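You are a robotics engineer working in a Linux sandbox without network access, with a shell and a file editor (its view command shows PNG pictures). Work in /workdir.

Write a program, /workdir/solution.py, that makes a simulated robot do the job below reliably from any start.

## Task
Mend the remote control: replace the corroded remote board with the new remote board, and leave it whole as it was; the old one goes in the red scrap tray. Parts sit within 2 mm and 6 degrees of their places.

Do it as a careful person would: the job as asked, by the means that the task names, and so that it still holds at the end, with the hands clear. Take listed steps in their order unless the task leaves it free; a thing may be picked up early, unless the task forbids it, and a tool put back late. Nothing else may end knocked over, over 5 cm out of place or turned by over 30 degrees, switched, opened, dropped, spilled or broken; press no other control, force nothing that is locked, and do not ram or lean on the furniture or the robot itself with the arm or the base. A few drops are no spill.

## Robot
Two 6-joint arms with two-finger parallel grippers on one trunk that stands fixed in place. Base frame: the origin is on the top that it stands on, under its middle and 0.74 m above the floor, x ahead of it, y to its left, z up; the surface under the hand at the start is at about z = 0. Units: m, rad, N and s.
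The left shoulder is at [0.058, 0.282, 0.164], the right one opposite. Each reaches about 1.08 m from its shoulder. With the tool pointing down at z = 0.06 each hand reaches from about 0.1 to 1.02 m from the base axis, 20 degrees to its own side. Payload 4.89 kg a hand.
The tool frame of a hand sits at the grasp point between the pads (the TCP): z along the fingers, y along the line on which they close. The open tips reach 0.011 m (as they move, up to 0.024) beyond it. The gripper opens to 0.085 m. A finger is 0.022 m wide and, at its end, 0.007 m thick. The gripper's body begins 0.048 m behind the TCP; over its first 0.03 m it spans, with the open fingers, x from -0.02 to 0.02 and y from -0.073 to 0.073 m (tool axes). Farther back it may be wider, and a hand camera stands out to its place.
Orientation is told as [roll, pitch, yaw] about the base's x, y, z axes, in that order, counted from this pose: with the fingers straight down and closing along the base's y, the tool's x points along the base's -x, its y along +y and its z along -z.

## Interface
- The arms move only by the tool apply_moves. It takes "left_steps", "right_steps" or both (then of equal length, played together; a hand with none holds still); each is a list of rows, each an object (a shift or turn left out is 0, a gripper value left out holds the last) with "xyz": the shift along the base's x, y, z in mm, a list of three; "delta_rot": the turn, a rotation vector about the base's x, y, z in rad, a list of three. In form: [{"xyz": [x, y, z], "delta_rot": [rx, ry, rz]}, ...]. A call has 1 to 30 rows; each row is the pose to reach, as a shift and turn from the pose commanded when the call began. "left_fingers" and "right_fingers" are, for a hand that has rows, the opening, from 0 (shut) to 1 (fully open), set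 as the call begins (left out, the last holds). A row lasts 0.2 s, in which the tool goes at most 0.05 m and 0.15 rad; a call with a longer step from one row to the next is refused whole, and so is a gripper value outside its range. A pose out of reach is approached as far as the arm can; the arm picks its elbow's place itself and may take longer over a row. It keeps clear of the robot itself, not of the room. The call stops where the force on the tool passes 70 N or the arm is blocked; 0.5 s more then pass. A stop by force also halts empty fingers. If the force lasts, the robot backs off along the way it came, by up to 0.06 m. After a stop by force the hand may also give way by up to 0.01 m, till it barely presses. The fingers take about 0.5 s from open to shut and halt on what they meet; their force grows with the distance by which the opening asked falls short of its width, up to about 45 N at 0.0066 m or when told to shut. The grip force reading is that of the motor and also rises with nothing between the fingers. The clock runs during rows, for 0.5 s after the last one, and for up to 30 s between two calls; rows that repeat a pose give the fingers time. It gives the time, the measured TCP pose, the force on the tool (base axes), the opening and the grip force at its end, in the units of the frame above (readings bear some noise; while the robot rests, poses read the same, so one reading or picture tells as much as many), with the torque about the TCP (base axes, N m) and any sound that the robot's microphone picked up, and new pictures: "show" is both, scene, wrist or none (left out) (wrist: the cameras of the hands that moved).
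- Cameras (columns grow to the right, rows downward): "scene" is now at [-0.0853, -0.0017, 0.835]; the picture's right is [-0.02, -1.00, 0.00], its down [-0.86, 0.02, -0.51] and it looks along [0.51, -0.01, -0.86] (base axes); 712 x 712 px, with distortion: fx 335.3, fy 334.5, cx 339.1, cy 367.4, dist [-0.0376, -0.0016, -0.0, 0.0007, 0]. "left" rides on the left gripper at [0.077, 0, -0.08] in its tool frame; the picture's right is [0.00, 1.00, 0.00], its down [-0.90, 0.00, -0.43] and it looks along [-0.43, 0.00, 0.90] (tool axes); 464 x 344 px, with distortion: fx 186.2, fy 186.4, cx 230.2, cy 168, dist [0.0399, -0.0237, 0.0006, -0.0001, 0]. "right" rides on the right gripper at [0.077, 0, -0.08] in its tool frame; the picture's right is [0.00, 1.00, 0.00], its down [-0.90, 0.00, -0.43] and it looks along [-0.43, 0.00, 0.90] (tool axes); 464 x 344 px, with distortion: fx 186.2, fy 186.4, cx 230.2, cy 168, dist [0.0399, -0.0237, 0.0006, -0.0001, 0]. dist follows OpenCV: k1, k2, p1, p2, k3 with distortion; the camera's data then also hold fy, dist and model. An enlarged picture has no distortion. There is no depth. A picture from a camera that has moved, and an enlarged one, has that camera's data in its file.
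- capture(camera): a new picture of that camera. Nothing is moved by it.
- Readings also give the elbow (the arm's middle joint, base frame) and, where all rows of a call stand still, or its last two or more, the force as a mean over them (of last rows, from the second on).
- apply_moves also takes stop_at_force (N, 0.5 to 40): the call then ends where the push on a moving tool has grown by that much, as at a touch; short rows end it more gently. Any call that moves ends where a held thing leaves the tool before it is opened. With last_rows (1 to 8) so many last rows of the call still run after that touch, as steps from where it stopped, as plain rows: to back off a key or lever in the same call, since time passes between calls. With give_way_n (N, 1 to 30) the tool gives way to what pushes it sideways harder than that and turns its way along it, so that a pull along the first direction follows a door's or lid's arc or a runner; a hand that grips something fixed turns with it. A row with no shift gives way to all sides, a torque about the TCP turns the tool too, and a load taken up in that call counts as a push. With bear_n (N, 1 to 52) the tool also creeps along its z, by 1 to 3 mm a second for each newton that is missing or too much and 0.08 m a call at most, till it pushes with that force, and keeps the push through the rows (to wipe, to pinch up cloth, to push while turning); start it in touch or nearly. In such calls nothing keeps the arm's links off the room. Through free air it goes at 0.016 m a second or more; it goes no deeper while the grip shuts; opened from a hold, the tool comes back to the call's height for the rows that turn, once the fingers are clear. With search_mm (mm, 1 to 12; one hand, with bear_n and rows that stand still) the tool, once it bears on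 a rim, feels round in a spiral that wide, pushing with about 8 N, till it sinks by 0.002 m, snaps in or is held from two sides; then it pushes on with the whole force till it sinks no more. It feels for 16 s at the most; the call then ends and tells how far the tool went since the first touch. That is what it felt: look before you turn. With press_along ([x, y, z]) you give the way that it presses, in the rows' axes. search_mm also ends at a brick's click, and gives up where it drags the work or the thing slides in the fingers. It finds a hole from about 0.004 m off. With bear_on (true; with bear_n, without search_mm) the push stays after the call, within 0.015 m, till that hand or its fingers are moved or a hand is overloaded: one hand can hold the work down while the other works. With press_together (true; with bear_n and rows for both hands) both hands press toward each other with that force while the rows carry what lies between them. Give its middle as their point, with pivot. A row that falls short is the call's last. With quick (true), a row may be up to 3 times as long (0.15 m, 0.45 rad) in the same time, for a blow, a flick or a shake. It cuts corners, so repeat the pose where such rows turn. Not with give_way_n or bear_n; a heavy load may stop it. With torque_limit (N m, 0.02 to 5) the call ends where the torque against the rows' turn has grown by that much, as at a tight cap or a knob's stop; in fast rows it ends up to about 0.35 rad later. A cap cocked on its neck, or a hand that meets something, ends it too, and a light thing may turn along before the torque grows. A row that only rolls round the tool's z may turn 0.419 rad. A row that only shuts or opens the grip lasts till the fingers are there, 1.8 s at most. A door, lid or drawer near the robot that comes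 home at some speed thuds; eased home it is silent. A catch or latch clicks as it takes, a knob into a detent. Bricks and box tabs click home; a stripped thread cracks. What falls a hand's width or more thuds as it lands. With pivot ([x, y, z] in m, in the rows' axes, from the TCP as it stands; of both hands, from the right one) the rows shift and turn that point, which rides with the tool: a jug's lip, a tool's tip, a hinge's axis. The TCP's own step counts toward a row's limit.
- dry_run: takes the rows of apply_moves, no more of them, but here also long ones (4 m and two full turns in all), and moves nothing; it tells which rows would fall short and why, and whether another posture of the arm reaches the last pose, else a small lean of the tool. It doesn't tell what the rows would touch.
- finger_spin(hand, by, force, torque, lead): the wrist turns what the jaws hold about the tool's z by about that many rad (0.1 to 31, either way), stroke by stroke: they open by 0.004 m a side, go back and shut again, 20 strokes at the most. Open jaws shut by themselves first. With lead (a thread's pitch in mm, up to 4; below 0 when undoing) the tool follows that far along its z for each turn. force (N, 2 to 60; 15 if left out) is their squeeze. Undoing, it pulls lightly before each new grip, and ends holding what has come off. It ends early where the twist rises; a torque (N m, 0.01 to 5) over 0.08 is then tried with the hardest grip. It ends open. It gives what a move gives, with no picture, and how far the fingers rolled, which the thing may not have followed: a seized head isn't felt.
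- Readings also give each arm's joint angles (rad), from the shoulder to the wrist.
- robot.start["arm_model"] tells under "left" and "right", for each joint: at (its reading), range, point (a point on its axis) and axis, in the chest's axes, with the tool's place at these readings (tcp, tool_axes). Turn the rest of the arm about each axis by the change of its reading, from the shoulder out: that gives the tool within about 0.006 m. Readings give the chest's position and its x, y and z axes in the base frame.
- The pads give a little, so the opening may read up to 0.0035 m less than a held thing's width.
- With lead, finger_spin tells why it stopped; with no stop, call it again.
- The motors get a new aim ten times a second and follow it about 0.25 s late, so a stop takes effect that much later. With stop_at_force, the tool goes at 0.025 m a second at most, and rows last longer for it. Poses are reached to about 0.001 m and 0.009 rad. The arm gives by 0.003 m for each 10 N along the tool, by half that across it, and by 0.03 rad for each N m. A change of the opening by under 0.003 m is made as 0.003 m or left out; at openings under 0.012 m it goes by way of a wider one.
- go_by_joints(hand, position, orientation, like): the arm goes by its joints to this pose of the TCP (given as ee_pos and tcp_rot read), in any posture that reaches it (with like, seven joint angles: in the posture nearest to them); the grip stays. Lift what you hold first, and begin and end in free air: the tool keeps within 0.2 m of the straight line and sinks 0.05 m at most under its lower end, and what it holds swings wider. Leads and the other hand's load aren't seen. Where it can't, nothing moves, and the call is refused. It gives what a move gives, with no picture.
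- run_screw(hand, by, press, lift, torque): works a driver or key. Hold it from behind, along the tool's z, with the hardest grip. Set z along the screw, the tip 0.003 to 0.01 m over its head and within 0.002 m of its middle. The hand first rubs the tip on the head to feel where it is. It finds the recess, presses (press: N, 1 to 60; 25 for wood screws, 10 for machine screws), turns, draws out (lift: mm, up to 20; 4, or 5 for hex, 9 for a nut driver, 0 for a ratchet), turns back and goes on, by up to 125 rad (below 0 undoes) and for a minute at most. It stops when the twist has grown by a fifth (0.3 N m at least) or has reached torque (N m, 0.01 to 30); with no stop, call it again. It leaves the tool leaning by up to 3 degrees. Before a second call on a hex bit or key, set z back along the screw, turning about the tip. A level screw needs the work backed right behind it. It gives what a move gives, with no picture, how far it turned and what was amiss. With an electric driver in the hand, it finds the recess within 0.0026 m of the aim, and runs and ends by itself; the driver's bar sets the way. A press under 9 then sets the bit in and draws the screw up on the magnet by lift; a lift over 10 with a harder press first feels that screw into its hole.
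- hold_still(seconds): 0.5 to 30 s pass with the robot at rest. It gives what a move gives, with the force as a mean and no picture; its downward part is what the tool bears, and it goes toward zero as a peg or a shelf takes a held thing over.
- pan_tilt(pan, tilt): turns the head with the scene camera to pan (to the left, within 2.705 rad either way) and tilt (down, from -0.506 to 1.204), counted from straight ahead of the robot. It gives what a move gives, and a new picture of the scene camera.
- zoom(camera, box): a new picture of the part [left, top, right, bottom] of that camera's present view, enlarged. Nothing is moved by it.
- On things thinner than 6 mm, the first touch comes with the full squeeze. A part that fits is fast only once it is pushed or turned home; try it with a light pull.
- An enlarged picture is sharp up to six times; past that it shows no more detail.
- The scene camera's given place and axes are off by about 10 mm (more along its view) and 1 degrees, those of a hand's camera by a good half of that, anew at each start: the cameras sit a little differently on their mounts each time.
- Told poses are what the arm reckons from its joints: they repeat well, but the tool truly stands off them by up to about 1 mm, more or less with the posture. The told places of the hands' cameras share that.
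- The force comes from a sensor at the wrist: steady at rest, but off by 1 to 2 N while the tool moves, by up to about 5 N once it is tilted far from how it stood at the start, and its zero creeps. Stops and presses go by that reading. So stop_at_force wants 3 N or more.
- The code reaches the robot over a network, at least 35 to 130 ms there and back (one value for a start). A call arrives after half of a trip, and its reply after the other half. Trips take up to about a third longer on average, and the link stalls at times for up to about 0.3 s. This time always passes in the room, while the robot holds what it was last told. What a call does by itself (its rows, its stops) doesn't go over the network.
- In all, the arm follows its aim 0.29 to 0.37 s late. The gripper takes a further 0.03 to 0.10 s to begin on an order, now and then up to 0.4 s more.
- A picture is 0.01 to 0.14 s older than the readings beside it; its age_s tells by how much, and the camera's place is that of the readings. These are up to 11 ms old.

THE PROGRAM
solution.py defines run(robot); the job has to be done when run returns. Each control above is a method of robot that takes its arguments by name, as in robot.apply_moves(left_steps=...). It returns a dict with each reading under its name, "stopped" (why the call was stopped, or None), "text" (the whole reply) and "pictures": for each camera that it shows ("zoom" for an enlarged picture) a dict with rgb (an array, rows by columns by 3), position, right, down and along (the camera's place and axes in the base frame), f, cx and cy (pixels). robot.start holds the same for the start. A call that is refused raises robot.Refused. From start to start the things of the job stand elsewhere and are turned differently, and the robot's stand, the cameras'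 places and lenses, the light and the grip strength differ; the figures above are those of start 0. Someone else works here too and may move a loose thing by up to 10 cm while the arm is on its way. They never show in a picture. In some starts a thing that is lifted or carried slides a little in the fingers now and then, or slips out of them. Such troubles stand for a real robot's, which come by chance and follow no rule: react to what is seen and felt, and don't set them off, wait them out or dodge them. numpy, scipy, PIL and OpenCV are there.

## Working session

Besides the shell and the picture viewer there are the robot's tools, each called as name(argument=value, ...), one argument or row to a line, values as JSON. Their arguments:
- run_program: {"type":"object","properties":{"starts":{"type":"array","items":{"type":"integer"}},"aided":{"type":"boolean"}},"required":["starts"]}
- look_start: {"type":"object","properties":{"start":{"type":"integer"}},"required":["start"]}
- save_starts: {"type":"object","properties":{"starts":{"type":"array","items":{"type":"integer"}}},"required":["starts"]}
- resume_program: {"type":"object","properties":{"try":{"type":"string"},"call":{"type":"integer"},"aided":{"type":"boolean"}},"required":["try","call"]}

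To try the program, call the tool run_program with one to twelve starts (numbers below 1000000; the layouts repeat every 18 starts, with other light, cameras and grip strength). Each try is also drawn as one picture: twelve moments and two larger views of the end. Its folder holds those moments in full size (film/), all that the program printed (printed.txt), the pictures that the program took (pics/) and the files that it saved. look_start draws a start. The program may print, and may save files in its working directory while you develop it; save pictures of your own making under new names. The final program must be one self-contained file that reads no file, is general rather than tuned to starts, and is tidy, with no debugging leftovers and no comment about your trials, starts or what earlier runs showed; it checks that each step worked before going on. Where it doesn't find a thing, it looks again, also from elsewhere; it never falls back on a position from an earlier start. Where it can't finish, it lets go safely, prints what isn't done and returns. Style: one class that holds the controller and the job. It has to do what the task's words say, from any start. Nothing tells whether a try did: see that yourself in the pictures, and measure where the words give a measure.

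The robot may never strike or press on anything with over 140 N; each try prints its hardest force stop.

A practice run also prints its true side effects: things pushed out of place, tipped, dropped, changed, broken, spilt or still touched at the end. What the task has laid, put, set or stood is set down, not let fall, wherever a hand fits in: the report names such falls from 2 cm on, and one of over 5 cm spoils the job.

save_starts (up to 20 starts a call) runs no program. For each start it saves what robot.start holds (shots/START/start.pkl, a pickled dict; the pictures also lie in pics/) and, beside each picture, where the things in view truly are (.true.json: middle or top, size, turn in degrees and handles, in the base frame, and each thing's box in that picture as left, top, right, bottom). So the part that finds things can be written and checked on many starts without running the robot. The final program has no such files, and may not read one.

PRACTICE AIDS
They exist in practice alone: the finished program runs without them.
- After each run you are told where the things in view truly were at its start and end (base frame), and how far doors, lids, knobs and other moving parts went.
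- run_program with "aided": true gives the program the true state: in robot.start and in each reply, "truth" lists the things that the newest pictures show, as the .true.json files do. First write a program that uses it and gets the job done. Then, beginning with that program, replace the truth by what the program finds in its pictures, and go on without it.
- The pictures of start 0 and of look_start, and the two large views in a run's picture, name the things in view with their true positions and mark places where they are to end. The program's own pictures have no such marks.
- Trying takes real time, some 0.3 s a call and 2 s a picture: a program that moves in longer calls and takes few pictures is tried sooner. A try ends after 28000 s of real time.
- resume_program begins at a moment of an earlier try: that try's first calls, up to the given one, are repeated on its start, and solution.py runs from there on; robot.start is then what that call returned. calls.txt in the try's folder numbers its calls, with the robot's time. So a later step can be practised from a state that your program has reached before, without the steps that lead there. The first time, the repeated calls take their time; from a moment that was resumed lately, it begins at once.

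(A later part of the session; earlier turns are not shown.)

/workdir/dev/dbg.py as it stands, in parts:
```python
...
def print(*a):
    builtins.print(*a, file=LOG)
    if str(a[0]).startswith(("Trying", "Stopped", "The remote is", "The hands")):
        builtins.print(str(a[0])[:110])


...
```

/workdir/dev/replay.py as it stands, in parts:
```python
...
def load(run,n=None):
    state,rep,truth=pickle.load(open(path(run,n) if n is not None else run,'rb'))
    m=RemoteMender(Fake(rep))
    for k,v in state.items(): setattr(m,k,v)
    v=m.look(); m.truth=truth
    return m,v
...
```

```bash
cd /workdir; grep -n "=====\|Trying" runs/052_start56/log.txt | head -30; awk '/===== put the old/,/===== fit the new/' runs/052_start56/log.txt | cut -c1-200 | head -120
```

```text
1:===== find the remote and the new board
13:===== calibrate the hand's camera
49:===== find the scrap tray and the rests
66:===== take the face plate off
106:===== take the keypad out
167:===== put the old board in the scrap tray
216:Trying again to put the old board in the scrap tray: the hand cannot reach there.
238:Trying again to put the old board in the scrap tray: the hand cannot reach there.
260:Trying again to put the old board in the scrap tray: the hand cannot reach there.
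282:Trying again to put the old board in the scrap tray: the hand cannot reach there.
296:===== fit the new board
337:===== fit the keypad
379:===== snap the face plate on
===== put the old board in the scrap tray
  #131 240s l n3 [0.2631, -0.1581, 0.0801] [0.003, 0.002, -1.522] F[0.4, 0.1, -0.5] w0.0853 g0.0  
  #132 244s l n15 [0.2719, 0.2804, 0.0793] [-0.002, 0.005, 0.033] F[-1.0, -0.7, 0.3] w0.0853 g0.1 {'left_fingers': 1.0} 
  #133 245s l n3 [0.2726, 0.2806, 0.0699] [0.0, 0.005, 0.033] F[-0.3, -0.4, 0.2] w0.0853 g0.0 {'stop_at_force': 7} 
  #134 246s l n1 [0.2726, 0.2806, 0.07] [0.0, 0.005, 0.033] F[0.0, -0.5, 0.0] w0.0853 g0.2 {'show': 'wrist'} 
 ACCEPT [1.0, 0.36, 0.23] scrap tray at [252.6 281.5   7. ] yaw 2.5 tilt 0.0 | ERR xy [0.6 0.5] z 0.0 yaw -0.5 (tilt 0, age 0)
  #135 248s l n3 [0.2727, 0.2806, 0.0798] [0.0, 0.005, 0.033] F[0.2, 0.1, -1.0] w0.0853 g0.1  
  #136 250s l n8 [0.2369, 0.112, 0.0799] [-0.002, 0.003, -0.785] F[0.2, 0.6, -0.2] w0.0853 g0.0 {'left_fingers': 1.0} 
  #137 251s l n4 [0.2369, 0.1115, 0.0699] [-0.002, 0.002, -0.785] F[-0.4, -0.1, -0.6] w0.0853 g0.0 {'stop_at_force': 7} 
  #138 252s l n1 [0.2369, 0.1115, 0.07] [-0.002, 0.002, -0.785] F[-0.3, 0.2, -0.2] w0.0853 g0.1 {'show': 'wrist'} 
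 ACCEPT [0.87, 0.33, 0.27] old board at [222.1 126.1  24.3] yaw -45.1 tilt 0.5 | ERR xy [-0.9  0.1] z -0.7 yaw -0.1 (tilt 0, age 0)
  #139 254s l n3 [0.2367, 0.1119, 0.08] [-0.002, 0.002, -0.785] F[-0.2, -0.3, -0.6] w0.0853 g0.0  
  #140 255s l n2 [0.2368, 0.1119, 0.08] [-0.002, 0.002, -0.785] F[0.0, 0.0, -0.5] w0.0853 g0.1 {'left_fingers': 1.0} 
  #141 257s l n4 [0.2366, 0.1118, 0.07] [-0.002, 0.002, -0.785] F[-0.6, 0.9, -0.1] w0.0853 g0.2 {'stop_at_force': 7} 
  #142 258s l n1 [0.2366, 0.1118, 0.0701] [-0.002, 0.002, -0.785] F[-0.5, 0.6, 0.0] w0.0853 g0.0 {'show': 'wrist'} 
 ACCEPT [0.88, 0.31, 0.27] old board at [222.  126.2  24.4] yaw -45.1 tilt 0.4 | ERR xy [-1.   0.2] z -0.6 yaw -0.1 (tilt 0, age 0)
  #143 259s l n3 [0.2365, 0.1117, 0.0803] [-0.002, 0.002, -0.785] F[-0.3, 0.2, -0.4] w0.0853 g0.0  
  #144 260s l n2 [0.2223, 0.126, 0.0801] [0.003, -0.004, -0.785] F[0.8, -0.2, -0.8] w0.0463 g0.1 {'left_fingers': 0.539} 
  #145 262s l n4 [0.2221, 0.1257, 0.0666] [0.003, -0.004, -0.785] F[-0.2, -0.2, -1.0] w0.0463 g0.0 {'stop_at_force': 7} 
  #146 264s l n5 [0.2221, 0.126, 0.0558] [0.003, -0.004, -0.785] F[0.3, -0.1, 0.1] w0.0463 g0.0 {'stop_at_force': 7} 
  #147 264s l n1 [0.2221, 0.126, 0.0559] [0.003, -0.004, -0.785] F[0.2, -0.2, 0.1] w0.0463 g0.1 {'show': 'wrist'} 
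 ACCEPT [0.9, 0.28, 0.28] old board at [222.  126.3  24.7] yaw -45.1 tilt 0.4 | ERR xy [-1.   0.3] z -0.3 yaw -0.1 (tilt 0, age 0)
  #148 266s l n5 [0.222, 0.1258, 0.0445] [0.003, -0.004, -0.785] F[0.1, -0.2, -0.6] w0.0463 g0.0 {'stop_at_force': 7} 
  #149 268s l n2 [0.2221, 0.1268, 0.0443] [0.003, -0.004, -0.785] F[0.0, 0.1, -0.3] w0.0463 g0.1  
  #150 269s l n2 [0.2221, 0.1268, 0.0443] [0.003, -0.004, -0.785] F[0.0, 0.0, -0.3] w0.0463 g0.1  
  #151 270s l n2 [0.2223, 0.1259, 0.0434] [0.003, -0.004, -0.785] F[0.2, -0.2, 0.0] w0.0463 g0.0  
  #152 271s l n2 [0.2222, 0.127, 0.0445] [0.003, -0.004, -0.785] F[0.7, 0.1, -0.5] w0.0463 g0.0  
  #153 273s l n4 [0.2225, 0.1269, 0.0446] [0.0, 0.0, -0.785] F[0.4, 0.3, -0.1] w0.0379 g18.4 {'left_fingers': 0.399} 
  #154 275s l n5 [0.2215, 0.1263, 0.0692] [-0.002, 0.002, -0.785] F[-0.2, -0.6, -1.4] w0.0379 g18.4  
  #155 276s l n1 [0.2216, 0.1263, 0.0692] [-0.002, 0.0, -0.785] F[-0.1, -0.8, -1.1] w0.0379 g18.0 {'show': 'wrist'} 
 HOLD [-0.2  0.  20.1  5.7 -0.4  1.7] old board at [221.7 126.2  49.1] yaw -45.1 tilt 0.4 | ERR xy [-0.3  0.2] z -0.9 yaw -0.1 (tilt 0, age 0)
  #156 280s l n14 [0.2519, 0.2816, 0.0688] [0.009, 0.002, 0.044] F[0.1, 0.7, -0.2] w0.0379 g18.6  
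  #157 281s l n1 [0.2519, 0.2815, 0.0687] [0.009, 0.002, 0.044] F[0.0, 0.5, -0.3] w0.0379 g18.7 {'show': 'wrist'} 
 HOLD [-0.9  0.5 19.8 14.8 16.6  3.8] old board at [252.7 282.2  48.9] yaw 2.3 tilt 1.1 | ERR xy [-0.3  0.2] z -0.1 yaw -0.7 (tilt 0, age 0)
 ACCEPT [0.98, 0.32, 0.21] scrap tray at [252.5 281.5   7. ] yaw 2.5 tilt 0.0 | ERR xy [0.5 0.5] z 0.0 yaw -0.5 (tilt 0, age 0)
  #158 dry_run 
  #159 dry_run 
  #160 dry_run 
  #161 dry_run 
  #162 dry_run 
  #163 283s l n2 [0.2517, 0.2805, 0.0687] [0.017, -0.016, 0.043] F[0.8, -0.3, 0.0] w0.0379 g18.1  
  #164 285s l n4 [0.2515, 0.2804, 0.055] [0.017, -0.018, 0.043] F[0.1, 0.5, -0.1] w0.0379 g18.2 {'stop_at_force': 7} 
  #165 286s l n1 [0.2515, 0.2804, 0.0551] [0.017, -0.016, 0.043] F[-0.1, 0.4, -0.1] w0.0379 g18.1 {'show': 'wrist'} 
 HOLD [-0.7  0.3 20.4 14.4 15.2  4.2] old board at [252.5 281.1  34.7] yaw 2.2 tilt 0.2 | ERR xy [-0.5  0.1] z 0.7 yaw -0.8 (tilt 1, age 0)
  #166 288s l n7 [0.2521, 0.2806, 0.0442] [0.017, -0.018, 0.043] F[1.2, 0.1, -0.6] w0.0379 g18.7 {'stop_at_force': 7} 
  #167 289s l n2 [0.252, 0.2806, 0.0442] [0.017, -0.016, 0.043] F[1.1, 0.2, -0.6] w0.0379 g17.8  
  #168 290s l n2 [0.252, 0.2806, 0.0442] [0.017, -0.016, 0.043] F[1.0, 0.3, -0.3] w0.0379 g18.4  
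  #169 291s l n2 [0.252, 0.2806, 0.0442] [0.017, -0.016, 0.043] F[1.1, 0.0, -0.4] w0.0379 g18.6  
  #170 292s l n2 [0.252, 0.2806, 0.0442] [0.017, -0.016, 0.043] F[1.1, 0.3, -0.6] w0.0379 g17.9  
Trying again to put the old board in the scrap tray: the hand cannot reach there.
  #171 294s l n5 [0.2518, 0.2805, 0.0688] [0.017, -0.016, 0.043] F[0.9, 0.3, -0.6] w0.0379 g18.2  
  #172 294s l n1 [0.2519, 0.2805, 0.0688] [0.017, -0.016, 0.043] F[1.0, 0.1, -0.8] w0.0379 g18.5 {'show': 'wrist'} 
 HOLD [-0.7  0.2 20.3 12.4 16.3  2.2] old board at [252.9 281.1  48.5] yaw 2.3 tilt 0.3 | ERR xy [-0.1  0.1] z 0.5 yaw -0.7 (tilt 1, age 0)
  #173 296s l n2 [0.2519, 0.2814, 0.0687] [0.009, -0.016, 0.052] F[-0.1, 0.0, 0.1] w0.0379 g17.8  
  #174 297s l n1 [0.2519, 0.2814, 0.0687] [0.009, -0.016, 0.052] F[-0.1, 0.1, -0.1] w0.0379 g18.6 {'show': 'wrist'} 
 HOLD [-0.8  0.5 20.2 13.  16.7  3.1] old board at [253.  282.1  48.5] yaw 2.8 tilt 0.2 | ERR xy [-0.   0.1] z 0.5 yaw -0.2 (tilt 1, age 0)
 ACCEPT [1.0, 0.21, 0.2] scrap tray at [252.5 281.3   7. ] yaw 2.5 tilt 0.0 | ERR xy [0.5 0.3] z -0.0 yaw -0.5 (tilt 0, age 0)
  #175 dry_run 
  #176 dry_run 
  #177 dry_run 
  #178 dry_run 
  #179 dry_run 
  #180 300s l n2 [0.2508, 0.2805, 0.0685] [0.009, -0.016, 0.052] F[0.7, -0.1, -0.5] w0.0379 g17.9  
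  #181 302s l n4 [0.2508, 0.2806, 0.055] [0.009, -0.016, 0.052] F[0.3, 0.5, -0.7] w0.0379 g18.4 {'stop_at_force': 7} 
  #182 303s l n1 [0.2509, 0.2806, 0.0551] [0.009, -0.016, 0.052] F[0.0, 0.9, -0.6] w0.0379 g18.1 {'show': 'wrist'} 
 HOLD [-1.1  0.3 20.4 14.  15.4  4. ] old board at [252.3 281.2  34.8] yaw 2.7 tilt 0.3 | ERR xy [0.3 0.2] z -0.2 yaw -0.3 (tilt 1, age 0)
  #183 305s l n7 [0.2514, 0.2804, 0.0449] [0.009, -0.016, 0.052] F[0.7, 0.9, -0.3] w0.0379 g18.5 {'stop_at_force': 7} 
  #184 306s l n2 [0.2514, 0.2804, 0.0449] [0.009, -0.016, 0.052] F[0.5, 0.7, -0.4] w0.0379 g18.4  
  #185 306s l n2 [0.2514, 0.2804, 0.0449] [0.009, -0.016, 0.052] F[0.7, 0.8, -0.3] w0.0379 g18.4  
  #186 307s l n2 [0.2514, 0.2804, 0.0449] [0.009, -0.016, 0.052] F[0.7, 0.7, -0.2] w0.0379 g18.6  
  #187 308s l n2 [0.2514, 0.2804, 0.0449] [0.009, -0.016, 0.052] F[0.7, 0.7, -0.1] w0.0379 g18.6  
Trying again to put the old board in the scrap tray: the hand cannot reach there.
  #188 310s l n5 [0.2511, 0.2805, 0.0687] [0.009, -0.016, 0.052] F[-0.1, 0.4, -0.8] w0.0379 g18.3  
  #189 311s l n1 [0.2511, 0.2805, 0.0687] [0.009, -0.016, 0.052] F[-0.3, 0.2, -0.8] w0.0379 g18.4 {'show': 'wrist'} 
 HOLD [-0.8  0.4 20.1 13.7 16.5  3.1] old board at [252.2 281.2  48.6] yaw 2.8 tilt 0.3 | ERR xy [0.2 0.2] z 0.6 yaw -0.2 (tilt 1, age 0)
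  #190 313s l n2 [0.2511, 0.2805, 0.0686] [0.017, -0.015, 0.044] F[-0.1, 0.0, 0.0] w0.0379 g18.3  
  #191 314s l n1 [0.2511, 0.2804, 0.0686] [0.017, -0.015, 0.044] F[0.0, -0.1, -0.2] w0.0379 g18.9 {'show': 'wrist'} 
 HOLD [-0.8  0.3 20.1 11.7 15.1  4.8] old board at [252.2 281.1  48.5] yaw 2.3 tilt 0.3 | ERR xy [0.2 0.1] z 0.5 yaw -0.7 (tilt 1, age 0)
 ACCEPT [0.96, 0.32, 0.2] scrap tray at [252.5 281.1   6.9] yaw 2.5 tilt 0.0 | ERR xy [0.5 0.1] z -0.1 yaw -0.5 (tilt 0, age 0)
  #192 dry_run 
  #193 dry_run 
  #194 dry_run 
  #195 dry_run 
  #196 dry_run 
  #197 317s l n2 [0.2511, 0.2804, 0.0686] [0.017, -0.015, 0.044] F[0.1, -0.2, -0.1] w0.0379 g18.0  
  #198 318s l n4 [0.2514, 0.2804, 0.055] [0.017, -0.017, 0.044] F[0.0, 0.4, -0.4] w0.0379 g18.6 {'stop_at_force': 7} 
  #199 319s l n1 [0.2514, 0.2804, 0.055] [0.017, -0.015, 0.044] F[0.1, 0.4, -0.9] w0.0379 g18.5 {'show': 'wrist'} 
 HOLD [-1.1  0.5 20.5 12.2 13.8  5.3] old board at [252.7 281.3  34.5] yaw 2.2 tilt 0.3 | ERR xy [-0.3  0.3] z 0.5 yaw -0.8 (tilt 1, age 0)
  #200 321s l n7 [0.2515, 0.2805, 0.0442] [0.017, -0.017, 0.044] F[-0.1, -0.2, -0.7] w0.0379 g18.2 {'stop_at_force': 7} 
  #201 322s l n2 [0.2515, 0.2805, 0.0442] [0.017, -0.015, 0.044] F[-0.2, 0.2, -0.6] w0.0379 g18.9  
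  #202 323s l n2 [0.2515, 0.2805, 0.0442] [0.017, -0.015, 0.044] F[0.0, 0.2, -0.4] w0.0379 g18.7  
  #203 324s l n2 [0.2515, 0.2805, 0.0442] [0.017, -0.015, 0.044] F[-0.2, 0.3, -0.8] w0.0379 g18.5  
  #204 325s l n2 [0.2515, 0.2805, 0.0442] [0.017, -0.015, 0.044] F[0.0, 0.2, -0.4] w0.0379 g18.4  
Trying again to put the old board in the scrap tray: the hand cannot reach there.
  #205 327s l n5 [0.2511, 0.2806, 0.0686] [0.017, -0.015, 0.044] F[0.2, 0.4, -1.7] w0.0379 g18.1  
  #206 328s l n1 [0.2511, 0.2806, 0.0686] [0.017, -0.015, 0.044] F[0.1, 0.3, -1.5] w0.0379 g18.7 {'show': 'wrist'} 
 HOLD [-0.9  0.4 20.1 12.8 14.2  4.8] old board at [252.3 281.4  48.5] yaw 2.3 tilt 0.2 | ERR xy [0.3 0.4] z 0.5 yaw -0.7 (tilt 1, age 0)
  #207 330s l n2 [0.2511, 0.2806, 0.0685] [0.009, -0.016, 0.052] F[0.2, 0.8, -1.1] w0.0379 g19.3  
  #208 331s l n1 [0.2511, 0.2807, 0.0685] [0.009, -0.016, 0.052] F[0.3, 0.9, -1.2] w0.0379 g18.4 {'show': 'wrist'} 
 HOLD [-0.9  0.2 20.3 12.5 16.9  3.5] old board at [252.3 281.1  48.3] yaw 2.8 tilt 0.2 | ERR xy [0.3 0.1] z 0.3 yaw -0.2 (tilt 1, age 0)
 ACCEPT [1.0, 0.28, 0.2] scrap tray at [252.7 281.2   6.9] yaw 2.5 tilt 0.0 | ERR xy [0.7 0.2] z -0.1 yaw -0.5 (tilt 0, age 0)
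  #209 dry_run 
  #210 dry_run 
  #211 dry_run 
  #212 dry_run 
  #213 dry_run 
  #214 333s l n2 [0.2511, 0.2807, 0.0685] [0.009, -0.016, 0.052] F[0.1, 0.7, -1.2] w0.0379 g18.6  
  #215 335s l n4 [0.251, 0.2807, 0.0549] [0.009, -0.016, 0.052] F[0.2, 0.5, -0.6] w0.0379 g18.2 {'stop_at_force': 7} 
  #216 336s l n1 [0.251, 0.2807, 0.055] [0.009, -0.016, 0.052] F[0.3, 0.2, -0.4] w0.0379 g18.7 {'show': 'wrist'} 
 HOLD [-0.9  0.3 20.2 14.  16.7  4.7] old board at [252.2 281.3  34.8] yaw 2.7 tilt 0.3 | ERR xy [0.2 0.3] z 0.8 yaw -0.3 (tilt 1, age 0)
  #217 338s l n8 [0.2513, 0.2804, 0.0451] [0.009, -0.016, 0.052] F[0.0, 0.1, -0.5] w0.0379 g18.4 {'stop_at_force': 7} 
  #218 339s l n2 [0.2513, 0.2804, 0.0451] [0.009, -0.016, 0.052] F[0.2, 0.4, -0.3] w0.0379 g18.3  
  #219 340s l n2 [0.2513, 0.2804, 0.0451] [0.009, -0.016, 0.052] F[0.3, 0.4, -0.3] w0.0379 g18.9  
  #220 341s l n2 [0.2513, 0.2804, 0.0451] [0.009, -0.016, 0.052] F[0.2, 0.2, -0.3] w0.0379 g18.3  
  #221 342s l n2 [0.2513, 0.2804, 0.0451] [0.009, -0.016, 0.052] F[0.2, 0.4, -0.5] w0.0379 g18.5  
Trying again to put the old board in the scrap tray: the hand cannot reach there.
  #222 343s l n30 [0.2513, 0.2804, 0.0451] [0.009, -0.016, 0.052] F[0.4, 0.5, -0.2] w0.0379 g18.6 {'stop_at_force': 4} 
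  #223 344s l n5 [0.2513, 0.2804, 0.0451] [0.009, -0.016, 0.052] F[0.4, 0.2, -0.3] w0.0379 g18.8 {'stop_at_force': 4} 
  #224 346s l n4 [0.2513, 0.2804, 0.0451] [0.009, -0.016, 0.052] F[0.3, 0.6, -0.1] w0.0461 g0.1 {'left_fingers': 0.539} 
  #225 348s l n6 [0.2509, 0.2805, 0.08] [0.009, -0.016, 0.052] F[0.3, 0.5, -0.8] w0.0461 g0.1  
```

```bash
cd /workdir; awk '/===== fit the keypad/,/===== snap/' runs/052_start49/log.txt | cut -c1-200 | head -90
```

```text
===== fit the keypad
  #201 343s l n3 [0.2636, 0.0937, 0.0793] [-0.002, -0.002, -0.806] F[-0.1, 0.5, 0.1] w0.0849 g0.1  
  #202 344s l n2 [0.2636, 0.0937, 0.0793] [-0.002, -0.002, -0.806] F[0.2, 0.3, -0.3] w0.0849 g0.1 {'left_fingers': 1.0} 
  #203 346s l n4 [0.2642, 0.0942, 0.0692] [-0.002, -0.002, -0.806] F[-0.6, -0.2, 1.2] w0.0849 g0.0 {'stop_at_force': 7} 
  #204 347s l n1 [0.2642, 0.0941, 0.0692] [-0.002, -0.002, -0.806] F[-0.8, -0.3, 1.1] w0.0849 g0.1 {'show': 'wrist'} 
 ACCEPT [1.0, 1.0, 0.28] body at [249.8 108.6   6.8] yaw -45.9 tilt 0.0 | ERR xy [0.7 0.2] z -0.2 yaw 0.1 (tilt 0, age 0)
  #205 348s l n3 [0.2641, 0.0941, 0.079] [-0.002, -0.002, -0.806] F[-0.2, 0.3, 0.6] w0.0849 g0.0  
  #206 351s l n9 [0.2399, -0.1674, 0.0791] [-0.002, -0.005, -1.625] F[-0.4, -0.2, 0.6] w0.0849 g0.0 {'left_fingers': 1.0} 
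  #207 352s l n3 [0.2399, -0.1677, 0.0693] [-0.002, -0.003, -1.625] F[0.1, -0.1, 1.2] w0.0849 g0.0 {'stop_at_force': 7} 
  #208 353s l n1 [0.2399, -0.1676, 0.0693] [-0.002, -0.003, -1.625] F[0.0, 0.4, 0.8] w0.0849 g0.0 {'show': 'wrist'} 
 ACCEPT [1.0, 0.23, 0.19] keypad at [ 241.2 -147.3   14.9] yaw -93.1 tilt 0.6 | ERR xy [ 1.2 -0.3] z -0.1 yaw -0.1 (tilt 0, age 0)
  #209 355s l n3 [0.2397, -0.1678, 0.0791] [-0.002, -0.003, -1.625] F[0.7, 0.3, -0.4] w0.0849 g0.1  
  #210 356s l n2 [0.2406, -0.155, 0.0789] [-0.002, -0.003, -1.625] F[-0.5, 0.0, 0.8] w0.0459 g0.0 {'left_fingers': 0.539} 
  #211 358s l n6 [0.2408, -0.1547, 0.0564] [-0.002, -0.003, -1.625] F[-0.2, 0.4, 0.6] w0.0459 g0.0 {'stop_at_force': 7} 
  #212 360s l n5 [0.2407, -0.1546, 0.0452] [-0.002, -0.003, -1.625] F[-0.5, -0.1, 0.4] w0.0459 g0.0 {'stop_at_force': 7} 
  #213 360s l n1 [0.2407, -0.1546, 0.0453] [-0.002, -0.003, -1.625] F[-0.3, -0.2, 0.6] w0.0459 g0.0 {'show': 'wrist'} 
 ACCEPT [0.95, 0.23, 0.22] keypad at [ 241.3 -147.2   15.2] yaw -93.2 tilt 0.5 | ERR xy [ 1.3 -0.2] z 0.2 yaw -0.2 (tilt 0, age 0)
  #214 362s l n5 [0.2407, -0.1548, 0.0343] [-0.002, -0.003, -1.625] F[0.1, 0.8, 0.8] w0.0459 g0.0 {'stop_at_force': 7} 
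  #215 364s l n4 [0.241, -0.155, 0.035] [0.0, -0.003, -1.625] F[0.9, 0.5, 3.7] w0.0301 g2.6 {'left_fingers': 0.343} 
  #216 366s l n4 [0.2407, -0.1545, 0.0434] [-0.002, -0.003, -1.625] F[0.2, 0.7, 0.6] w0.0301 g2.1  
  #217 368s l n4 [0.2407, -0.1545, 0.0432] [-0.002, -0.003, -1.625] F[0.4, 0.8, 0.5] w0.022 g14.9 {'left_fingers': 0.223} 
  #218 369s l n5 [0.2404, -0.1547, 0.0681] [-0.002, -0.003, -1.625] F[-0.2, 0.3, -0.1] w0.022 g15.0  
  #219 370s l n1 [0.2404, -0.1547, 0.0679] [-0.002, -0.003, -1.625] F[-0.1, 0.3, -0.1] w0.022 g15.0 {'show': 'wrist'} 
 HOLD [ 7.8  1.1 22.1  0.1 -2.9  9.8] keypad at [ 241.8 -147.1   45.8] yaw -93.7 tilt 0.4 | ERR xy [ 0.8 -1.1] z 0.8 yaw -0.7 (tilt 0, age 0)
  #220 373s l n14 [0.2509, -0.0736, 0.0686] [-0.004, -0.003, -1.349] F[-0.5, 0.0, 1.8] w0.0189 g0.0  ['stopped in row 5 (left hand): the held thing left the tool; the comman']
  #221 374s l n1 [0.2507, -0.0733, 0.0685] [-0.004, -0.002, -1.349] F[-0.4, 0.1, 1.0] w0.0189 g0.0  
Trying again to fit the keypad: the keypad slipped out of the fingers.
  #222 375s l n3 [0.2506, -0.0735, 0.0789] [-0.004, -0.002, -1.349] F[-0.6, -0.1, 0.3] w0.0189 g0.1  
  #223 377s l n6 [0.2631, 0.0941, 0.0795] [-0.004, -0.002, -0.799] F[0.5, 0.0, 1.4] w0.0853 g0.0 {'left_fingers': 1.0} 
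  #224 379s l n4 [0.2644, 0.0938, 0.0694] [-0.004, -0.002, -0.801] F[-0.2, 0.8, 0.1] w0.0853 g0.1 {'stop_at_force': 7} 
  #225 380s l n1 [0.2644, 0.0938, 0.0694] [-0.004, -0.002, -0.801] F[-0.4, 0.8, 0.1] w0.0853 g0.0 {'show': 'wrist'} 
 ACCEPT [1.0, 0.32, 0.28] body at [249.7 108.5   6.8] yaw -45.9 tilt 0.0 | ERR xy [0.6 0.2] z -0.2 yaw 0.1 (tilt 0, age 0)
  #226 381s l n3 [0.2638, 0.0941, 0.0797] [-0.004, -0.002, -0.801] F[0.1, 0.2, 0.5] w0.0853 g0.2  
  #227 383s l n6 [0.2539, -0.085, 0.0795] [0.004, 0.002, -1.355] F[0.2, 0.9, 0.9] w0.0853 g0.1 {'left_fingers': 1.0} 
  #228 385s l n4 [0.2541, -0.0854, 0.0695] [0.004, 0.0, -1.355] F[-0.1, 0.3, 1.4] w0.0853 g0.0 {'stop_at_force': 7} 
  #229 386s l n1 [0.2541, -0.0854, 0.0695] [0.004, 0.0, -1.355] F[-0.3, 0.2, 1.4] w0.0853 g0.0 {'show': 'wrist'} 
 ACCEPT [0.17, 0.17, 0.16, 0.17] keypad at [ 245.8 -106.9   15.6] yaw -85.8 tilt 0.6 | ERR xy [ 0.8 -0.9] z 0.6 yaw -0.8 (tilt 0, age 0)
  #230 387s l n3 [0.254, -0.0851, 0.0792] [0.004, 0.0, -1.355] F[0.2, 0.3, 0.6] w0.0853 g0.1  
  #231 389s l n3 [0.2463, -0.1139, 0.0793] [0.004, 0.002, -1.501] F[-0.7, 0.5, 0.5] w0.0465 g0.0 {'left_fingers': 0.539} 
  #232 391s l n6 [0.2466, -0.1147, 0.0561] [0.004, 0.002, -1.501] F[0.5, 0.1, 0.7] w0.0465 g0.0 {'stop_at_force': 7} 
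  #233 392s l n5 [0.2469, -0.1142, 0.0454] [-0.005, 0.002, -1.501] F[0.8, 0.7, 0.7] w0.0465 g0.1 {'stop_at_force': 7} 
  #234 394s l n2 [0.2457, -0.1142, 0.0455] [-0.004, 0.002, -1.501] F[0.9, 0.5, 1.2] w0.0465 g0.1  
  #235 395s l n2 [0.2458, -0.1142, 0.0455] [-0.004, 0.002, -1.501] F[0.6, 0.6, 1.1] w0.0465 g0.1  
  #236 396s l n2 [0.2469, -0.1141, 0.0455] [-0.005, 0.002, -1.501] F[0.4, 0.4, 1.2] w0.0465 g0.1  
  #237 397s l n2 [0.2469, -0.1141, 0.0455] [-0.005, 0.002, -1.501] F[0.2, 0.4, 1.0] w0.0465 g0.0  
  #238 398s l n1 [0.2469, -0.1141, 0.0455] [-0.005, 0.002, -1.501] F[0.4, 0.5, 0.9] w0.0465 g0.1 {'show': 'wrist'} 
 ACCEPT [0.94, 0.31, 0.2] keypad at [ 246.2 -107.    15.3] yaw -85.8 tilt 0.7 | ERR xy [ 1.2 -1. ] z 0.3 yaw -0.8 (tilt 0, age 0)
  #239 400s l n5 [0.2469, -0.1142, 0.034] [-0.005, 0.002, -1.501] F[0.3, 0.2, 0.5] w0.0465 g0.2 {'stop_at_force': 7} 
  #240 402s l n4 [0.2469, -0.1142, 0.0343] [-0.005, 0.002, -1.501] F[0.4, -0.2, 2.1] w0.0304 g2.1 {'left_fingers': 0.343} 
  #241 403s l n4 [0.2469, -0.1141, 0.0431] [-0.005, 0.002, -1.501] F[-0.1, 0.2, 0.6] w0.0304 g2.0  
  #242 405s l n4 [0.2469, -0.1141, 0.0429] [-0.005, 0.002, -1.501] F[0.1, 0.1, 0.7] w0.022 g15.3 {'left_fingers': 0.223} 
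  #243 407s l n5 [0.2468, -0.1139, 0.0675] [-0.005, 0.002, -1.501] F[0.0, -0.5, 0.5] w0.022 g14.9  
  #244 408s l n1 [0.2468, -0.114, 0.0675] [-0.005, 0.002, -1.501] F[0.2, -0.7, 0.5] w0.022 g15.6 {'show': 'wrist'} 
 HOLD [ 7.3  0.4 20.8 -3.2 -8.7  6.9] keypad at [ 246.6 -106.6   46.8] yaw -86.4 tilt 0.4 | ERR xy [ 0.6 -0.6] z 0.8 yaw -0.4 (tilt 0, age 0)
  #245 411s l n12 [0.2707, 0.0861, 0.0683] [-0.005, 0.003, -0.794] F[-0.4, -0.2, 1.6] w0.022 g15.0  
  #246 412s l n1 [0.2707, 0.086, 0.0682] [-0.005, 0.003, -0.794] F[-0.4, -0.1, 1.4] w0.022 g15.2 {'show': 'wrist'} 
 HOLD [ 7.2  0.3 21.4  0.2 -9.8  6.5] keypad at [265.7  91.4  46.8] yaw -45.9 tilt 0.5 | ERR xy [0.7 0.4] z -0.2 yaw -0.9 (tilt 0, age 0)
 ACCEPT [0.98, 0.36, 0.23] body at [250.1 108.5   6.8] yaw -45.9 tilt 0.0 | ERR xy [1.  0.1] z -0.2 yaw 0.1 (tilt 0, age 0)
  #247 415s l n3 [0.2554, 0.1025, 0.0677] [0.0, 0.01, -0.794] F[-0.2, 0.2, 0.2] w0.022 g15.1  
  #248 416s l n2 [0.2553, 0.1033, 0.0654] [0.0, 0.01, -0.794] F[-0.3, 0.3, 0.1] w0.022 g15.3 {'stop_at_force': 7} 
  #249 417s l n1 [0.2553, 0.1033, 0.0654] [0.0, 0.01, -0.794] F[-0.2, -0.1, 0.1] w0.022 g15.5 {'show': 'wrist'} 
 HOLD [ 7.5  0.3 21.3  0.9 -8.4  6.3] keypad at [250.1 109.   44.2] yaw -45.9 tilt 0.1 | ERR xy [ 0.1 -0. ] z 1.2 yaw -0.9 (tilt 1, age 0)
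  #250 419s l n4 [0.2555, 0.1031, 0.0593] [0.0, 0.01, -0.794] F[0.2, 0.7, 1.3] w0.022 g15.6 {'stop_at_force': 7} 
  #251 420s l n3 [0.2553, 0.1031, 0.0553] [0.0, 0.01, -0.794] F[-0.6, -0.2, 0.4] w0.022 g14.5 {'stop_at_force': 7} 
  #252 422s l n10 [0.2554, 0.1029, 0.0504] [0.0, 0.01, -0.794] F[0.3, 0.2, 2.2] w0.0217 g17.4 {'stop_at_force': 4} ['stopped in row 9 (left hand): the force on the tool changed by as much']
  #253 424s l n4 [0.2554, 0.1029, 0.0504] [0.0, 0.01, -0.794] F[0.2, 0.0, 1.2] w0.0459 g0.1 {'left_fingers': 0.539} 
  #254 426s l n5 [0.2553, 0.103, 0.0797] [0.0, 0.01, -0.794] F[0.2, 0.4, 1.3] w0.0459 g0.0  
  #255 427s l n2 [0.264, 0.0947, 0.0793] [0.0, -0.002, -0.794] F[-0.1, 0.4, 0.5] w0.0849 g0.0 {'left_fingers': 1.0} 
  #256 429s l n4 [0.2644, 0.0943, 0.0695] [0.0, -0.002, -0.794] F[-0.2, 0.2, 1.2] w0.0849 g0.1 {'stop_at_force': 7} 
  #257 430s l n1 [0.2644, 0.0943, 0.0695] [0.0, -0.004, -0.794] F[-0.2, 0.1, 0.9] w0.0849 g0.2 {'show': 'wrist'} 
 ACCEPT [1.0, 0.25, 0.23] keypad at [250.2 108.5  26.8] yaw -45.9 tilt 0.7 | ERR xy [0.2 0.5] z -0.2 yaw 0.1 (tilt 0, age 0)
 ACCEPT [1.0, 0.3, 0.27] body at [249.8 108.6   6.8] yaw -45.9 tilt 0.0 | ERR xy [0.7 0.3] z -0.2 yaw 0.1 (tilt 0, age 0)
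===== snap the face plate on
```

```bash
cd /workdir; grep -rl "lean" runs/*/printed.txt runs/*/calls.txt 2>/dev/null | head; sed -n 158,166p runs/052_start56/calls.txt | cut -c1-700; python3 -c "
import pickle,numpy as np
s=pickle.load(open('shots/2/start.pkl','rb'))
for j in s['arm_model']['left'].items(): print(j)
st,rep,tr=pickle.load(open('runs/052_start56/look165.pkl','rb'))
print(rep['text'])
"
```

```text
158 281.5 s dry_run
159 281.7 s dry_run
160 281.8 s dry_run
161 281.9 s dry_run
162 282.1 s dry_run
163 283.4 s apply_moves
164 284.9 s apply_moves
165 285.9 s apply_moves
166 287.9 s apply_moves
('at', [-0.54559, -0.10542, 0.0, 1.75249, 1.64637, 1.57045, -0.54576])
('range', [[-2.96706, 2.96706], [-1.65806, 1.95477], [0.0, 0.0], [0.03491, 2.86234], [-1.15192, 4.76475], [-2.96706, 2.96706], [-3.05433, 3.05433]])
('point', [[0.06, 0.42, 0.0], [0.1316, 0.302, 0.0], [0.1316, 0.302, 0.0], [0.0254, 0.3908, 0.4227], [0.3595, 0.5936, 0.3928], [0.4254, 0.4851, 0.3928], [0.5109, 0.5369, 0.2928]])
('axis', [[0.0, 0.0, -1.0], [-0.5189, 0.8548, 0.0], [0.0, 0.0, 0.0], [-0.5189, 0.8548, 0.0], [0.5189, -0.8548, 0.0], [0.8548, 0.5189, -0.0006], [0.0003, 0.0005, 1.0]])
('slides', [False, False, False, False, False, False, False])
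('tcp', [0.5108, 0.5368, 0.1507])
('tool_axes', [[-1.0, 0.0001, 0.0003], [0.0001, 1.0, -0.0005], [-0.0003, -0.0005, -1.0]])
time_s: 285.9
left_ee_pos: [0.2515, 0.2804, 0.0551]
left_tcp_rot: [0.017, -0.016, 0.043]
left_force: [-0.1, 0.4, -0.1]
left_mean force: [0.01, 0.47, -0.26]
left_moment: [-0.07, -0.04, 0.01]
left_gripper_width: 0.0379
left_grip_force: 18.1
left_joint angles: [0.052, -0.55, 0.0, 2.751, 2.215, 1.588, 0.094]
left_elbow: [-0.1619, 0.4241, 0.526]
right_ee_pos: [0.4995, -0.4495, 0.3392]
right_tcp_rot: [-0.002, 0.0, 0.0]
right_force: [0.7, -0.2, -0.1]
right_mean force: [0.68, -0.02, -0.03]
right_moment: [0.02, 0.1, 0.0]
right_gripper_width: 0.0664
right_grip_force: 0.0
right_joint angles: [-0.375, -0.171, 0.0, 1.745, 1.576, 1.571, -0.375]
right_elbow: [-0.0051, -0.387, 0.5829]
left joints allow a turn about the tool's z of: [3.142, -2.967]
chest position: [-0.0001, 0.0001, 0.1641]
chest axes: [[1.0, 0.0, 0.0], [0.0, 1.0, 0.0], [0.0, 0.0, 1.0]]
head pan, tilt: [0.002, 1.098]
```

```bash
cd /workdir; awk '/#156 /,/#205 /' runs/051_start28/log.txt | cut -c1-190 | head -70; cat dev/replay.py
```

```text
  #156 279s l n1 [0.3616, 0.0224, 0.0677] [0.0, 0.012, -1.512] F[-0.4, -0.2, 0.5] w0.0439 g0.1  
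===== take
  #157 280s l n3 [0.3617, 0.0224, 0.0801] [0.0, 0.012, -1.512] F[-0.5, -0.4, 0.0] w0.0439 g0.1  
  #158 282s l n2 [0.3627, 0.0024, 0.0798] [0.0, 0.002, -1.51] F[-0.2, 0.5, 0.1] w0.0851 g0.0 {'left_fingers': 1.0} 
  #159 283s l n4 [0.3625, 0.0025, 0.0701] [0.0, 0.002, -1.511] F[-0.1, -0.4, 0.7] w0.0851 g0.1 {'stop_at_force': 7} 
  #160 284s l n1 [0.3624, 0.0025, 0.0702] [0.0, 0.002, -1.511] F[-0.2, -0.3, 0.7] w0.0851 g0.0 {'show': 'wrist'} 
 ACCEPT [0.84, 0.25, 0.25] old board at [372.2  23.5   5. ] yaw -86.6 tilt 0.3 | ERR xy [0.2 0.5] z -2.0 yaw 0.4 (tilt 0, age 0)
  #161 286s l n3 [0.3623, 0.0027, 0.0801] [0.0, 0.002, -1.511] F[0.0, -0.4, -0.2] w0.0851 g0.0  
  #162 287s l n4 [0.3667, 0.1033, 0.0802] [-0.002, -0.002, -1.512] F[-0.3, -0.4, 0.2] w0.0 g32.1 {'left_fingers': 0.0} 
  #163 290s l n8 [0.3673, 0.1033, 0.0465] [-0.002, -0.002, -1.512] F[0.2, -0.1, 0.4] w0.0 g32.3 {'stop_at_force': 7} 
  #164 292s l n5 [0.3673, 0.1033, 0.0348] [-0.002, -0.002, -1.512] F[-0.4, -0.2, 1.0] w0.0 g32.6 {'stop_at_force': 7} 
  #165 294s l n10 [0.3674, 0.1035, 0.0311] [-0.002, -0.002, -1.512] F[0.0, 0.0, 1.4] w0.0 g32.4 {'stop_at_force': 4} ['stopped in row 9 (left hand): the force on the tool changed by as much'
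  #166 295s l n20 [0.3679, 0.1035, 0.0311] [-0.002, -0.002, -1.512] F[-0.3, -0.3, 0.3] w0.0 g31.9 {'stop_at_force': 4} ['stopped in row 2 (left hand): the force on the tool changed by as muc
  #167 296s l n2 [0.3676, 0.1063, 0.0312] [-0.002, -0.002, -1.512] F[-0.2, -0.3, 0.3] w0.0 g32.4  
  #168 298s l n8 [0.3674, 0.1066, 0.0798] [-0.002, -0.002, -1.512] F[0.1, -0.1, -0.1] w0.0 g31.9  
Trying again to take: the old board had to be pushed clear first.
  #169 300s l n6 [0.3903, -0.0528, 0.0801] [-0.003, 0.0, -1.815] F[-0.2, 0.2, 0.4] w0.0851 g0.1 {'left_fingers': 1.0} 
  #170 302s l n4 [0.3905, -0.0526, 0.0695] [-0.002, 0.0, -1.813] F[-0.1, -0.1, 0.9] w0.0851 g0.1 {'stop_at_force': 7} 
  #171 303s l n1 [0.3905, -0.0526, 0.0696] [-0.002, 0.0, -1.813] F[-0.2, -0.2, 0.7] w0.0851 g0.1 {'show': 'wrist'} 
 REJECT [0.15, 0.12, 0.12, 0.15] old board at [373.8  -4.3   6.5] yaw -89.7 tilt 8.6 | ERR xy [  1.8 -27.3] z -0.5 yaw -2.7 (tilt 0, age 0)
 ACCEPT [0.86, 0.44, 0.31, 0.26] old board at [372.   24.1   5.8] yaw -86.8 tilt 0.7 | ERR xy [0.  1.1] z -1.2 yaw 0.2 (tilt 0, age 0)
  #172 307s l n3 [0.3902, -0.0525, 0.0798] [-0.002, 0.0, -1.813] F[-0.5, -0.1, 0.7] w0.0851 g0.0  
  #173 308s l n4 [0.3734, 0.0038, 0.0896] [0.004, 0.004, -1.515] F[-0.5, -0.2, 0.8] w0.0851 g0.0 {'left_fingers': 1.0} 
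  #174 309s l n1 [0.3735, 0.0039, 0.0896] [0.004, 0.005, -1.515] F[-0.2, -0.5, 0.8] w0.0851 g0.1 {'show': 'wrist'} 
 ACCEPT [0.77, 0.25, 0.24, 0.77] old board at [372.   23.5   4.6] yaw -86.8 tilt 0.5 | ERR xy [0.  0.5] z -2.4 yaw 0.2 (tilt 0, age 0)
  #175 314s l n15 [0.3382, 0.0209, 0.0798] [0.002, 0.002, 0.051] F[0.1, 0.3, 0.2] w0.0504 g0.0 {'left_fingers': 0.586} 
  #176 316s l n6 [0.3382, 0.022, 0.0568] [0.002, 0.003, 0.051] F[-0.5, 0.2, 0.6] w0.0504 g0.1 {'stop_at_force': 7} 
  #177 318s l n5 [0.3384, 0.0215, 0.0456] [0.002, 0.003, 0.059] F[-0.3, -0.2, 0.5] w0.0504 g0.0 {'stop_at_force': 7} 
  #178 320s l n6 [0.3385, 0.0218, 0.042] [0.002, 0.002, 0.059] F[-0.3, 0.2, 0.3] w0.0504 g0.1 {'stop_at_force': 4} 
  #179 323s l n10 [0.3723, 0.0233, 0.0418] [0.002, 0.003, 0.059] F[-0.5, 0.0, 0.1] w0.0504 g0.0 {'stop_at_force': 4} 
  #180 324s l n2 [0.3694, 0.0235, 0.0417] [0.002, 0.002, 0.059] F[-0.2, -0.2, 0.8] w0.0504 g0.0  
  #181 326s l n6 [0.3694, 0.0232, 0.0798] [0.002, 0.002, 0.059] F[-0.5, -0.3, 0.3] w0.0504 g0.1  
Trying again to take: the old board had to be pushed clear first.
  #182 330s l n15 [0.4037, 0.0047, 0.0796] [-0.007, 0.0, -1.511] F[-0.5, -0.3, 0.4] w0.0851 g0.0 {'left_fingers': 1.0} 
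  #183 331s l n3 [0.4033, 0.0051, 0.0699] [0.0, 0.0, -1.517] F[-0.4, -0.1, 0.7] w0.0851 g0.0 {'stop_at_force': 7} 
  #184 332s l n1 [0.4033, 0.0051, 0.0699] [0.0, 0.0, -1.517] F[-0.4, -0.3, 0.6] w0.0851 g0.0 {'show': 'wrist'} 
 ACCEPT [0.83, 0.31, 0.28] old board at [372.   23.9   5.7] yaw -86.6 tilt 0.5 | ERR xy [-0.   0.9] z -1.3 yaw 0.4 (tilt 0, age 0)
  #185 334s l n3 [0.403, 0.0053, 0.0796] [0.0, 0.0, -1.517] F[0.1, 0.1, -0.2] w0.0851 g0.2  
  #186 335s l n4 [0.3669, 0.1037, 0.0803] [0.002, -0.005, -1.517] F[0.4, -0.3, 0.4] w0.0 g32.2 {'left_fingers': 0.0} 
  #187 338s l n8 [0.3669, 0.1036, 0.0469] [0.0, -0.004, -1.508] F[-0.2, -0.3, 0.6] w0.0 g32.3 {'stop_at_force': 7} 
  #188 340s l n6 [0.3671, 0.1037, 0.035] [0.0, -0.004, -1.508] F[-0.1, -0.4, 0.5] w0.0 g32.2 {'stop_at_force': 7} 
  #189 342s l n10 [0.3669, 0.1034, 0.0312] [0.0, -0.002, -1.508] F[-0.3, -0.2, 1.2] w0.0 g29.7 {'stop_at_force': 4} ['stopped in row 9 (left hand): the force on the tool changed by as much']
  #190 343s l n20 [0.3679, 0.1024, 0.031] [0.0, -0.004, -1.508] F[0.1, -0.3, 0.7] w0.0 g32.6 {'stop_at_force': 4} ['stopped in row 3 (left hand): the force on the tool changed by as much']
  #191 344s l n2 [0.368, 0.1057, 0.0313] [0.0, -0.004, -1.508] F[-0.3, -0.1, 0.3] w0.0 g32.8  
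  #192 347s l n8 [0.3676, 0.1057, 0.0797] [0.0, -0.004, -1.508] F[-0.2, -0.1, 0.1] w0.0 g31.8  
Trying again to take: the old board had to be pushed clear first.
  #193 349s l n6 [0.3902, -0.0521, 0.0797] [-0.001, 0.002, -1.813] F[0.0, 0.2, 0.2] w0.0849 g0.1 {'left_fingers': 1.0} 
  #194 350s l n3 [0.3899, -0.052, 0.0696] [-0.001, 0.002, -1.813] F[-0.2, -0.2, 0.6] w0.0849 g0.0 {'stop_at_force': 7} 
  #195 351s l n1 [0.39, -0.052, 0.0698] [-0.001, 0.002, -1.813] F[0.0, 0.0, 0.8] w0.0849 g0.0 {'show': 'wrist'} 
 REJECT [0.11, 0.09, 0.08, 0.11] old board at [385.1 -33.   32.5] yaw -97.2 tilt 0.3 | ERR xy [ 13.1 -56. ] z 25.5 yaw -10.2 (tilt 0, age 0)
 ACCEPT [0.86, 0.44, 0.31, 0.26] old board at [372.   24.    5.5] yaw -86.9 tilt 0.6 | ERR xy [-0.  1.] z -1.5 yaw 0.1 (tilt 0, age 0)
  #196 355s l n3 [0.3909, -0.052, 0.0796] [-0.001, 0.002, -1.813] F[-0.2, -0.2, 0.2] w0.0849 g0.0  
  #197 356s l n4 [0.3727, 0.0037, 0.0899] [0.002, 0.0, -1.516] F[-0.1, 0.1, 0.3] w0.0849 g0.1 {'left_fingers': 1.0} 
  #198 357s l n1 [0.3726, 0.0036, 0.0898] [0.002, 0.002, -1.516] F[0.0, -0.2, 0.3] w0.0849 g0.1 {'show': 'wrist'} 
 ACCEPT [0.76, 0.25, 0.24, 0.76] old board at [372.3  23.2   4.9] yaw -86.7 tilt 0.8 | ERR xy [0.3 0.2] z -2.1 yaw 0.3 (tilt 0, age 0)
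  #199 362s l n15 [0.3389, 0.0212, 0.0799] [0.0, 0.0, 0.054] F[-0.2, -0.3, 0.3] w0.0499 g0.1 {'left_fingers': 0.586} 
  #200 364s l n6 [0.3388, 0.0213, 0.0567] [0.0, 0.0, 0.054] F[-0.2, -0.1, 0.5] w0.0499 g0.1 {'stop_at_force': 7} 
  #201 366s l n5 [0.3385, 0.0212, 0.0453] [0.0, 0.0, 0.062] F[-0.2, -0.3, 0.4] w0.0499 g0.1 {'stop_at_force': 7} 
  #202 368s l n6 [0.3388, 0.0211, 0.0419] [0.0, 0.0, 0.062] F[-0.4, -0.2, 0.7] w0.0499 g0.0 {'stop_at_force': 4} 
  #203 371s l n10 [0.3722, 0.0236, 0.0419] [0.0, 0.0, 0.062] F[-0.2, -0.2, 0.2] w0.0499 g0.0 {'stop_at_force': 4} 
  #204 372s l n2 [0.3691, 0.0235, 0.0417] [0.0, 0.0, 0.062] F[0.1, -0.1, 0.1] w0.0499 g0.0  
  #205 374s l n6 [0.369, 0.0231, 0.0799] [0.0, 0.0, 0.062] F[-0.3, -0.1, 0.0] w0.0499 g0.1  
import sys,pickle,glob,copy; sys.path.insert(0,'/workdir/dev')
from main import *
np.set_printoptions(suppress=True, linewidth=200)
TN = {"remote": "remote body", "body": "remote body", "face plate": "face plate", "keypad": "rubber keypad",
      "old board": "corroded remote board", "new board": "new remote board", "scrap tray": "scrap tray", "job board": "job board"}
class Fake:
    def __init__(s,rep): s.start=rep
    def apply_moves(s,**k): return s.start
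def path(run,n): return glob.glob(f'/workdir/runs/{run[0]:03d}_start{run[1]}/look{n:03d}.pkl')[0]
def load(run,n=None):
    state,rep,truth=pickle.load(open(path(run,n) if n is not None else run,'rb'))
    m=RemoteMender(Fake(rep))
    for k,v in state.items(): setattr(m,k,v)
    v=m.look(); m.truth=truth
    return m,v
def err(m,name,place):
    t=m.truth.get(TN.get(name,''))
    if not t: return np.round(place[:3,3]*1000,1)
    c=m.apply(place,(BODY_MIDDLE if name in('remote','body') else 0,0,0))
    return np.round(np.r_[(c[:2]-t['centre'][:2])*1000,(c[2]-t['foot_top_z'][0])*1000,(np.degrees(np.arctan2(place[1,0],place[0,0]))-t['yaw']+45)%90-45],1)
def overlay(m,v,items,S=2,gamma=0.7,crop=None):
    im=cv2.resize(np.clip(255*(v.image/255)**gamma,0,255).astype(np.uint8),None,fx=S,fy=S,interpolation=cv2.INTER_CUBIC)
    for name,place in items:
        sh=m.shapes[m.kind(name)]
        f=m.match(sh,place,v,2); px=m.project(v,m.apply(place,m.silhouette(sh,place,v)))
        for p,se,cl in zip(px,f.seen,f.close):
            cv2.circle(im,tuple(np.round((p+0.5)*S-0.5).astype(int)),1,(0,255,0) if cl else (255,0,0) if se else (255,255,0),-1)
    if crop: im=im[crop[1]*S:crop[3]*S,crop[0]*S:crop[2]*S]
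    return im
def save(ims,cols=3,out='/workdir/pics/s.png'):
    h=max(i.shape[0] for i in ims); w=max(i.shape[1] for i in ims)
    W=np.zeros((h*((len(ims)+cols-1)//cols),w*min(cols,len(ims)),3),np.uint8)
    for k,i in enumerate(ims): W[k//cols*h:k//cols*h+i.shape[0],k%cols*w:k%cols*w+i.shape[1]]=i
    cv2.imwrite(out,W[...,::-1])
```

```bash
cd /workdir; for s in 29 30 35 37; do echo "--- $s"; cat runs/051_start$s/printed.txt | head -20 | cut -c1-420; done; ls runs/051_start28/pics | head -60 | tr '\n' ' '
```

```text
--- 29
drop old board by body #147 [be pushed clear first.] [be pushed clear first.] [be pushed clear first.] [be pushed clear first.] [be pushed clear first.] [be pushed clear first.] [be pushed clear first.] [be pushed clear first.] [be pushed clear first.] [be pushed clear first.] [be pushed clear first.] [be pushed clear first.] [be pushed clear first.] [be pushed clear first.] [Stopped could not take] 
--- 30
drop old board by rest 2 #156 ok 13
drop old board by rest 1 #173 [be pushed clear first.] [be pushed clear first.] [be pushed clear first.] [be pushed clear first.] [be pushed clear first.] [as the tool got.] [as the tool got.] [as the tool got.] [as the tool got.] [as the tool got.] [as the tool got.] [as the tool got.] [as the tool got.] [as the tool got.] [Stopped could not take] 
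--- 35
drop face plate by scrap tray #99 [be pushed clear first.] [be pushed clear first.] [be pushed clear first.] [be pushed clear first.] [be pushed clear first.] [be pushed clear first.] [be pushed clear first.] [be pushed clear first.] [be pushed clear first.] [be pushed clear first.] [be pushed clear first.] [be pushed clear first.] [be pushed clear first.] [be pushed clear first.] [Stopped could not take] 
--- 37
drop old board by rest 0 #144 [be pushed clear first.] [be pushed clear first.] ok 39
drop old board by rest 2 #186 ok 14
drop old board by rest 1 #203 [be pushed clear first.] [be pushed clear first.] [be pushed clear first.] [be pushed clear first.] [be pushed clear first.] [be pushed clear first.] [be pushed clear first.] [be pushed clear first.] [be pushed clear first.] [be pushed clear first.] ok 141
drop old board by body #348 [be pushed clear first.] [be pushed clear first.] [as the tool got.] [be pushed clear first.] [be pushed clear first.] [as the tool got.] [as the tool got.] [be pushed clear first.] [be pushed clear first.] [as the tool got.] [as the tool got.] [be pushed clear first.] ok 144
drop old board by body #495 [on the old board.] [on the old board.] [on the old board.] [be pushed clear first.] [be pushed clear first.] [be pushed clear first.] ok 96
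000_left.json 000_left.png 000_right.json 000_right.png 000_scene.json 000_scene.png 005_scene.json 005_scene.png 006_zoom.json 006_zoom.png 008_scene.json 008_scene.png 009_zoom.json 009_zoom.png 013_left.json 013_left.png 015_left.json 015_left.png 018_left.json 018_left.png 020_left.json 020_left.png 023_left.json 023_left.png 026_left.json 026_left.png 030_left.json 030_left.png 042_left.json 042_left.png 044_left.json 044_left.png 049_left.json 049_left.png 054_left.json 054_left.png 058_left.json 058_left.png 062_left.json 062_left.png 071_left.json 071_left.png 087_left.json 087_left.png 089_left.json 089_left.png 093_left.json 093_left.png 102_left.json 102_left.png 107_left.json 107_left.png 113_left.json 113_left.png 120_left.json 120_left.png 122_left.json 122_left.png 131_left.json 131_left.png 
```

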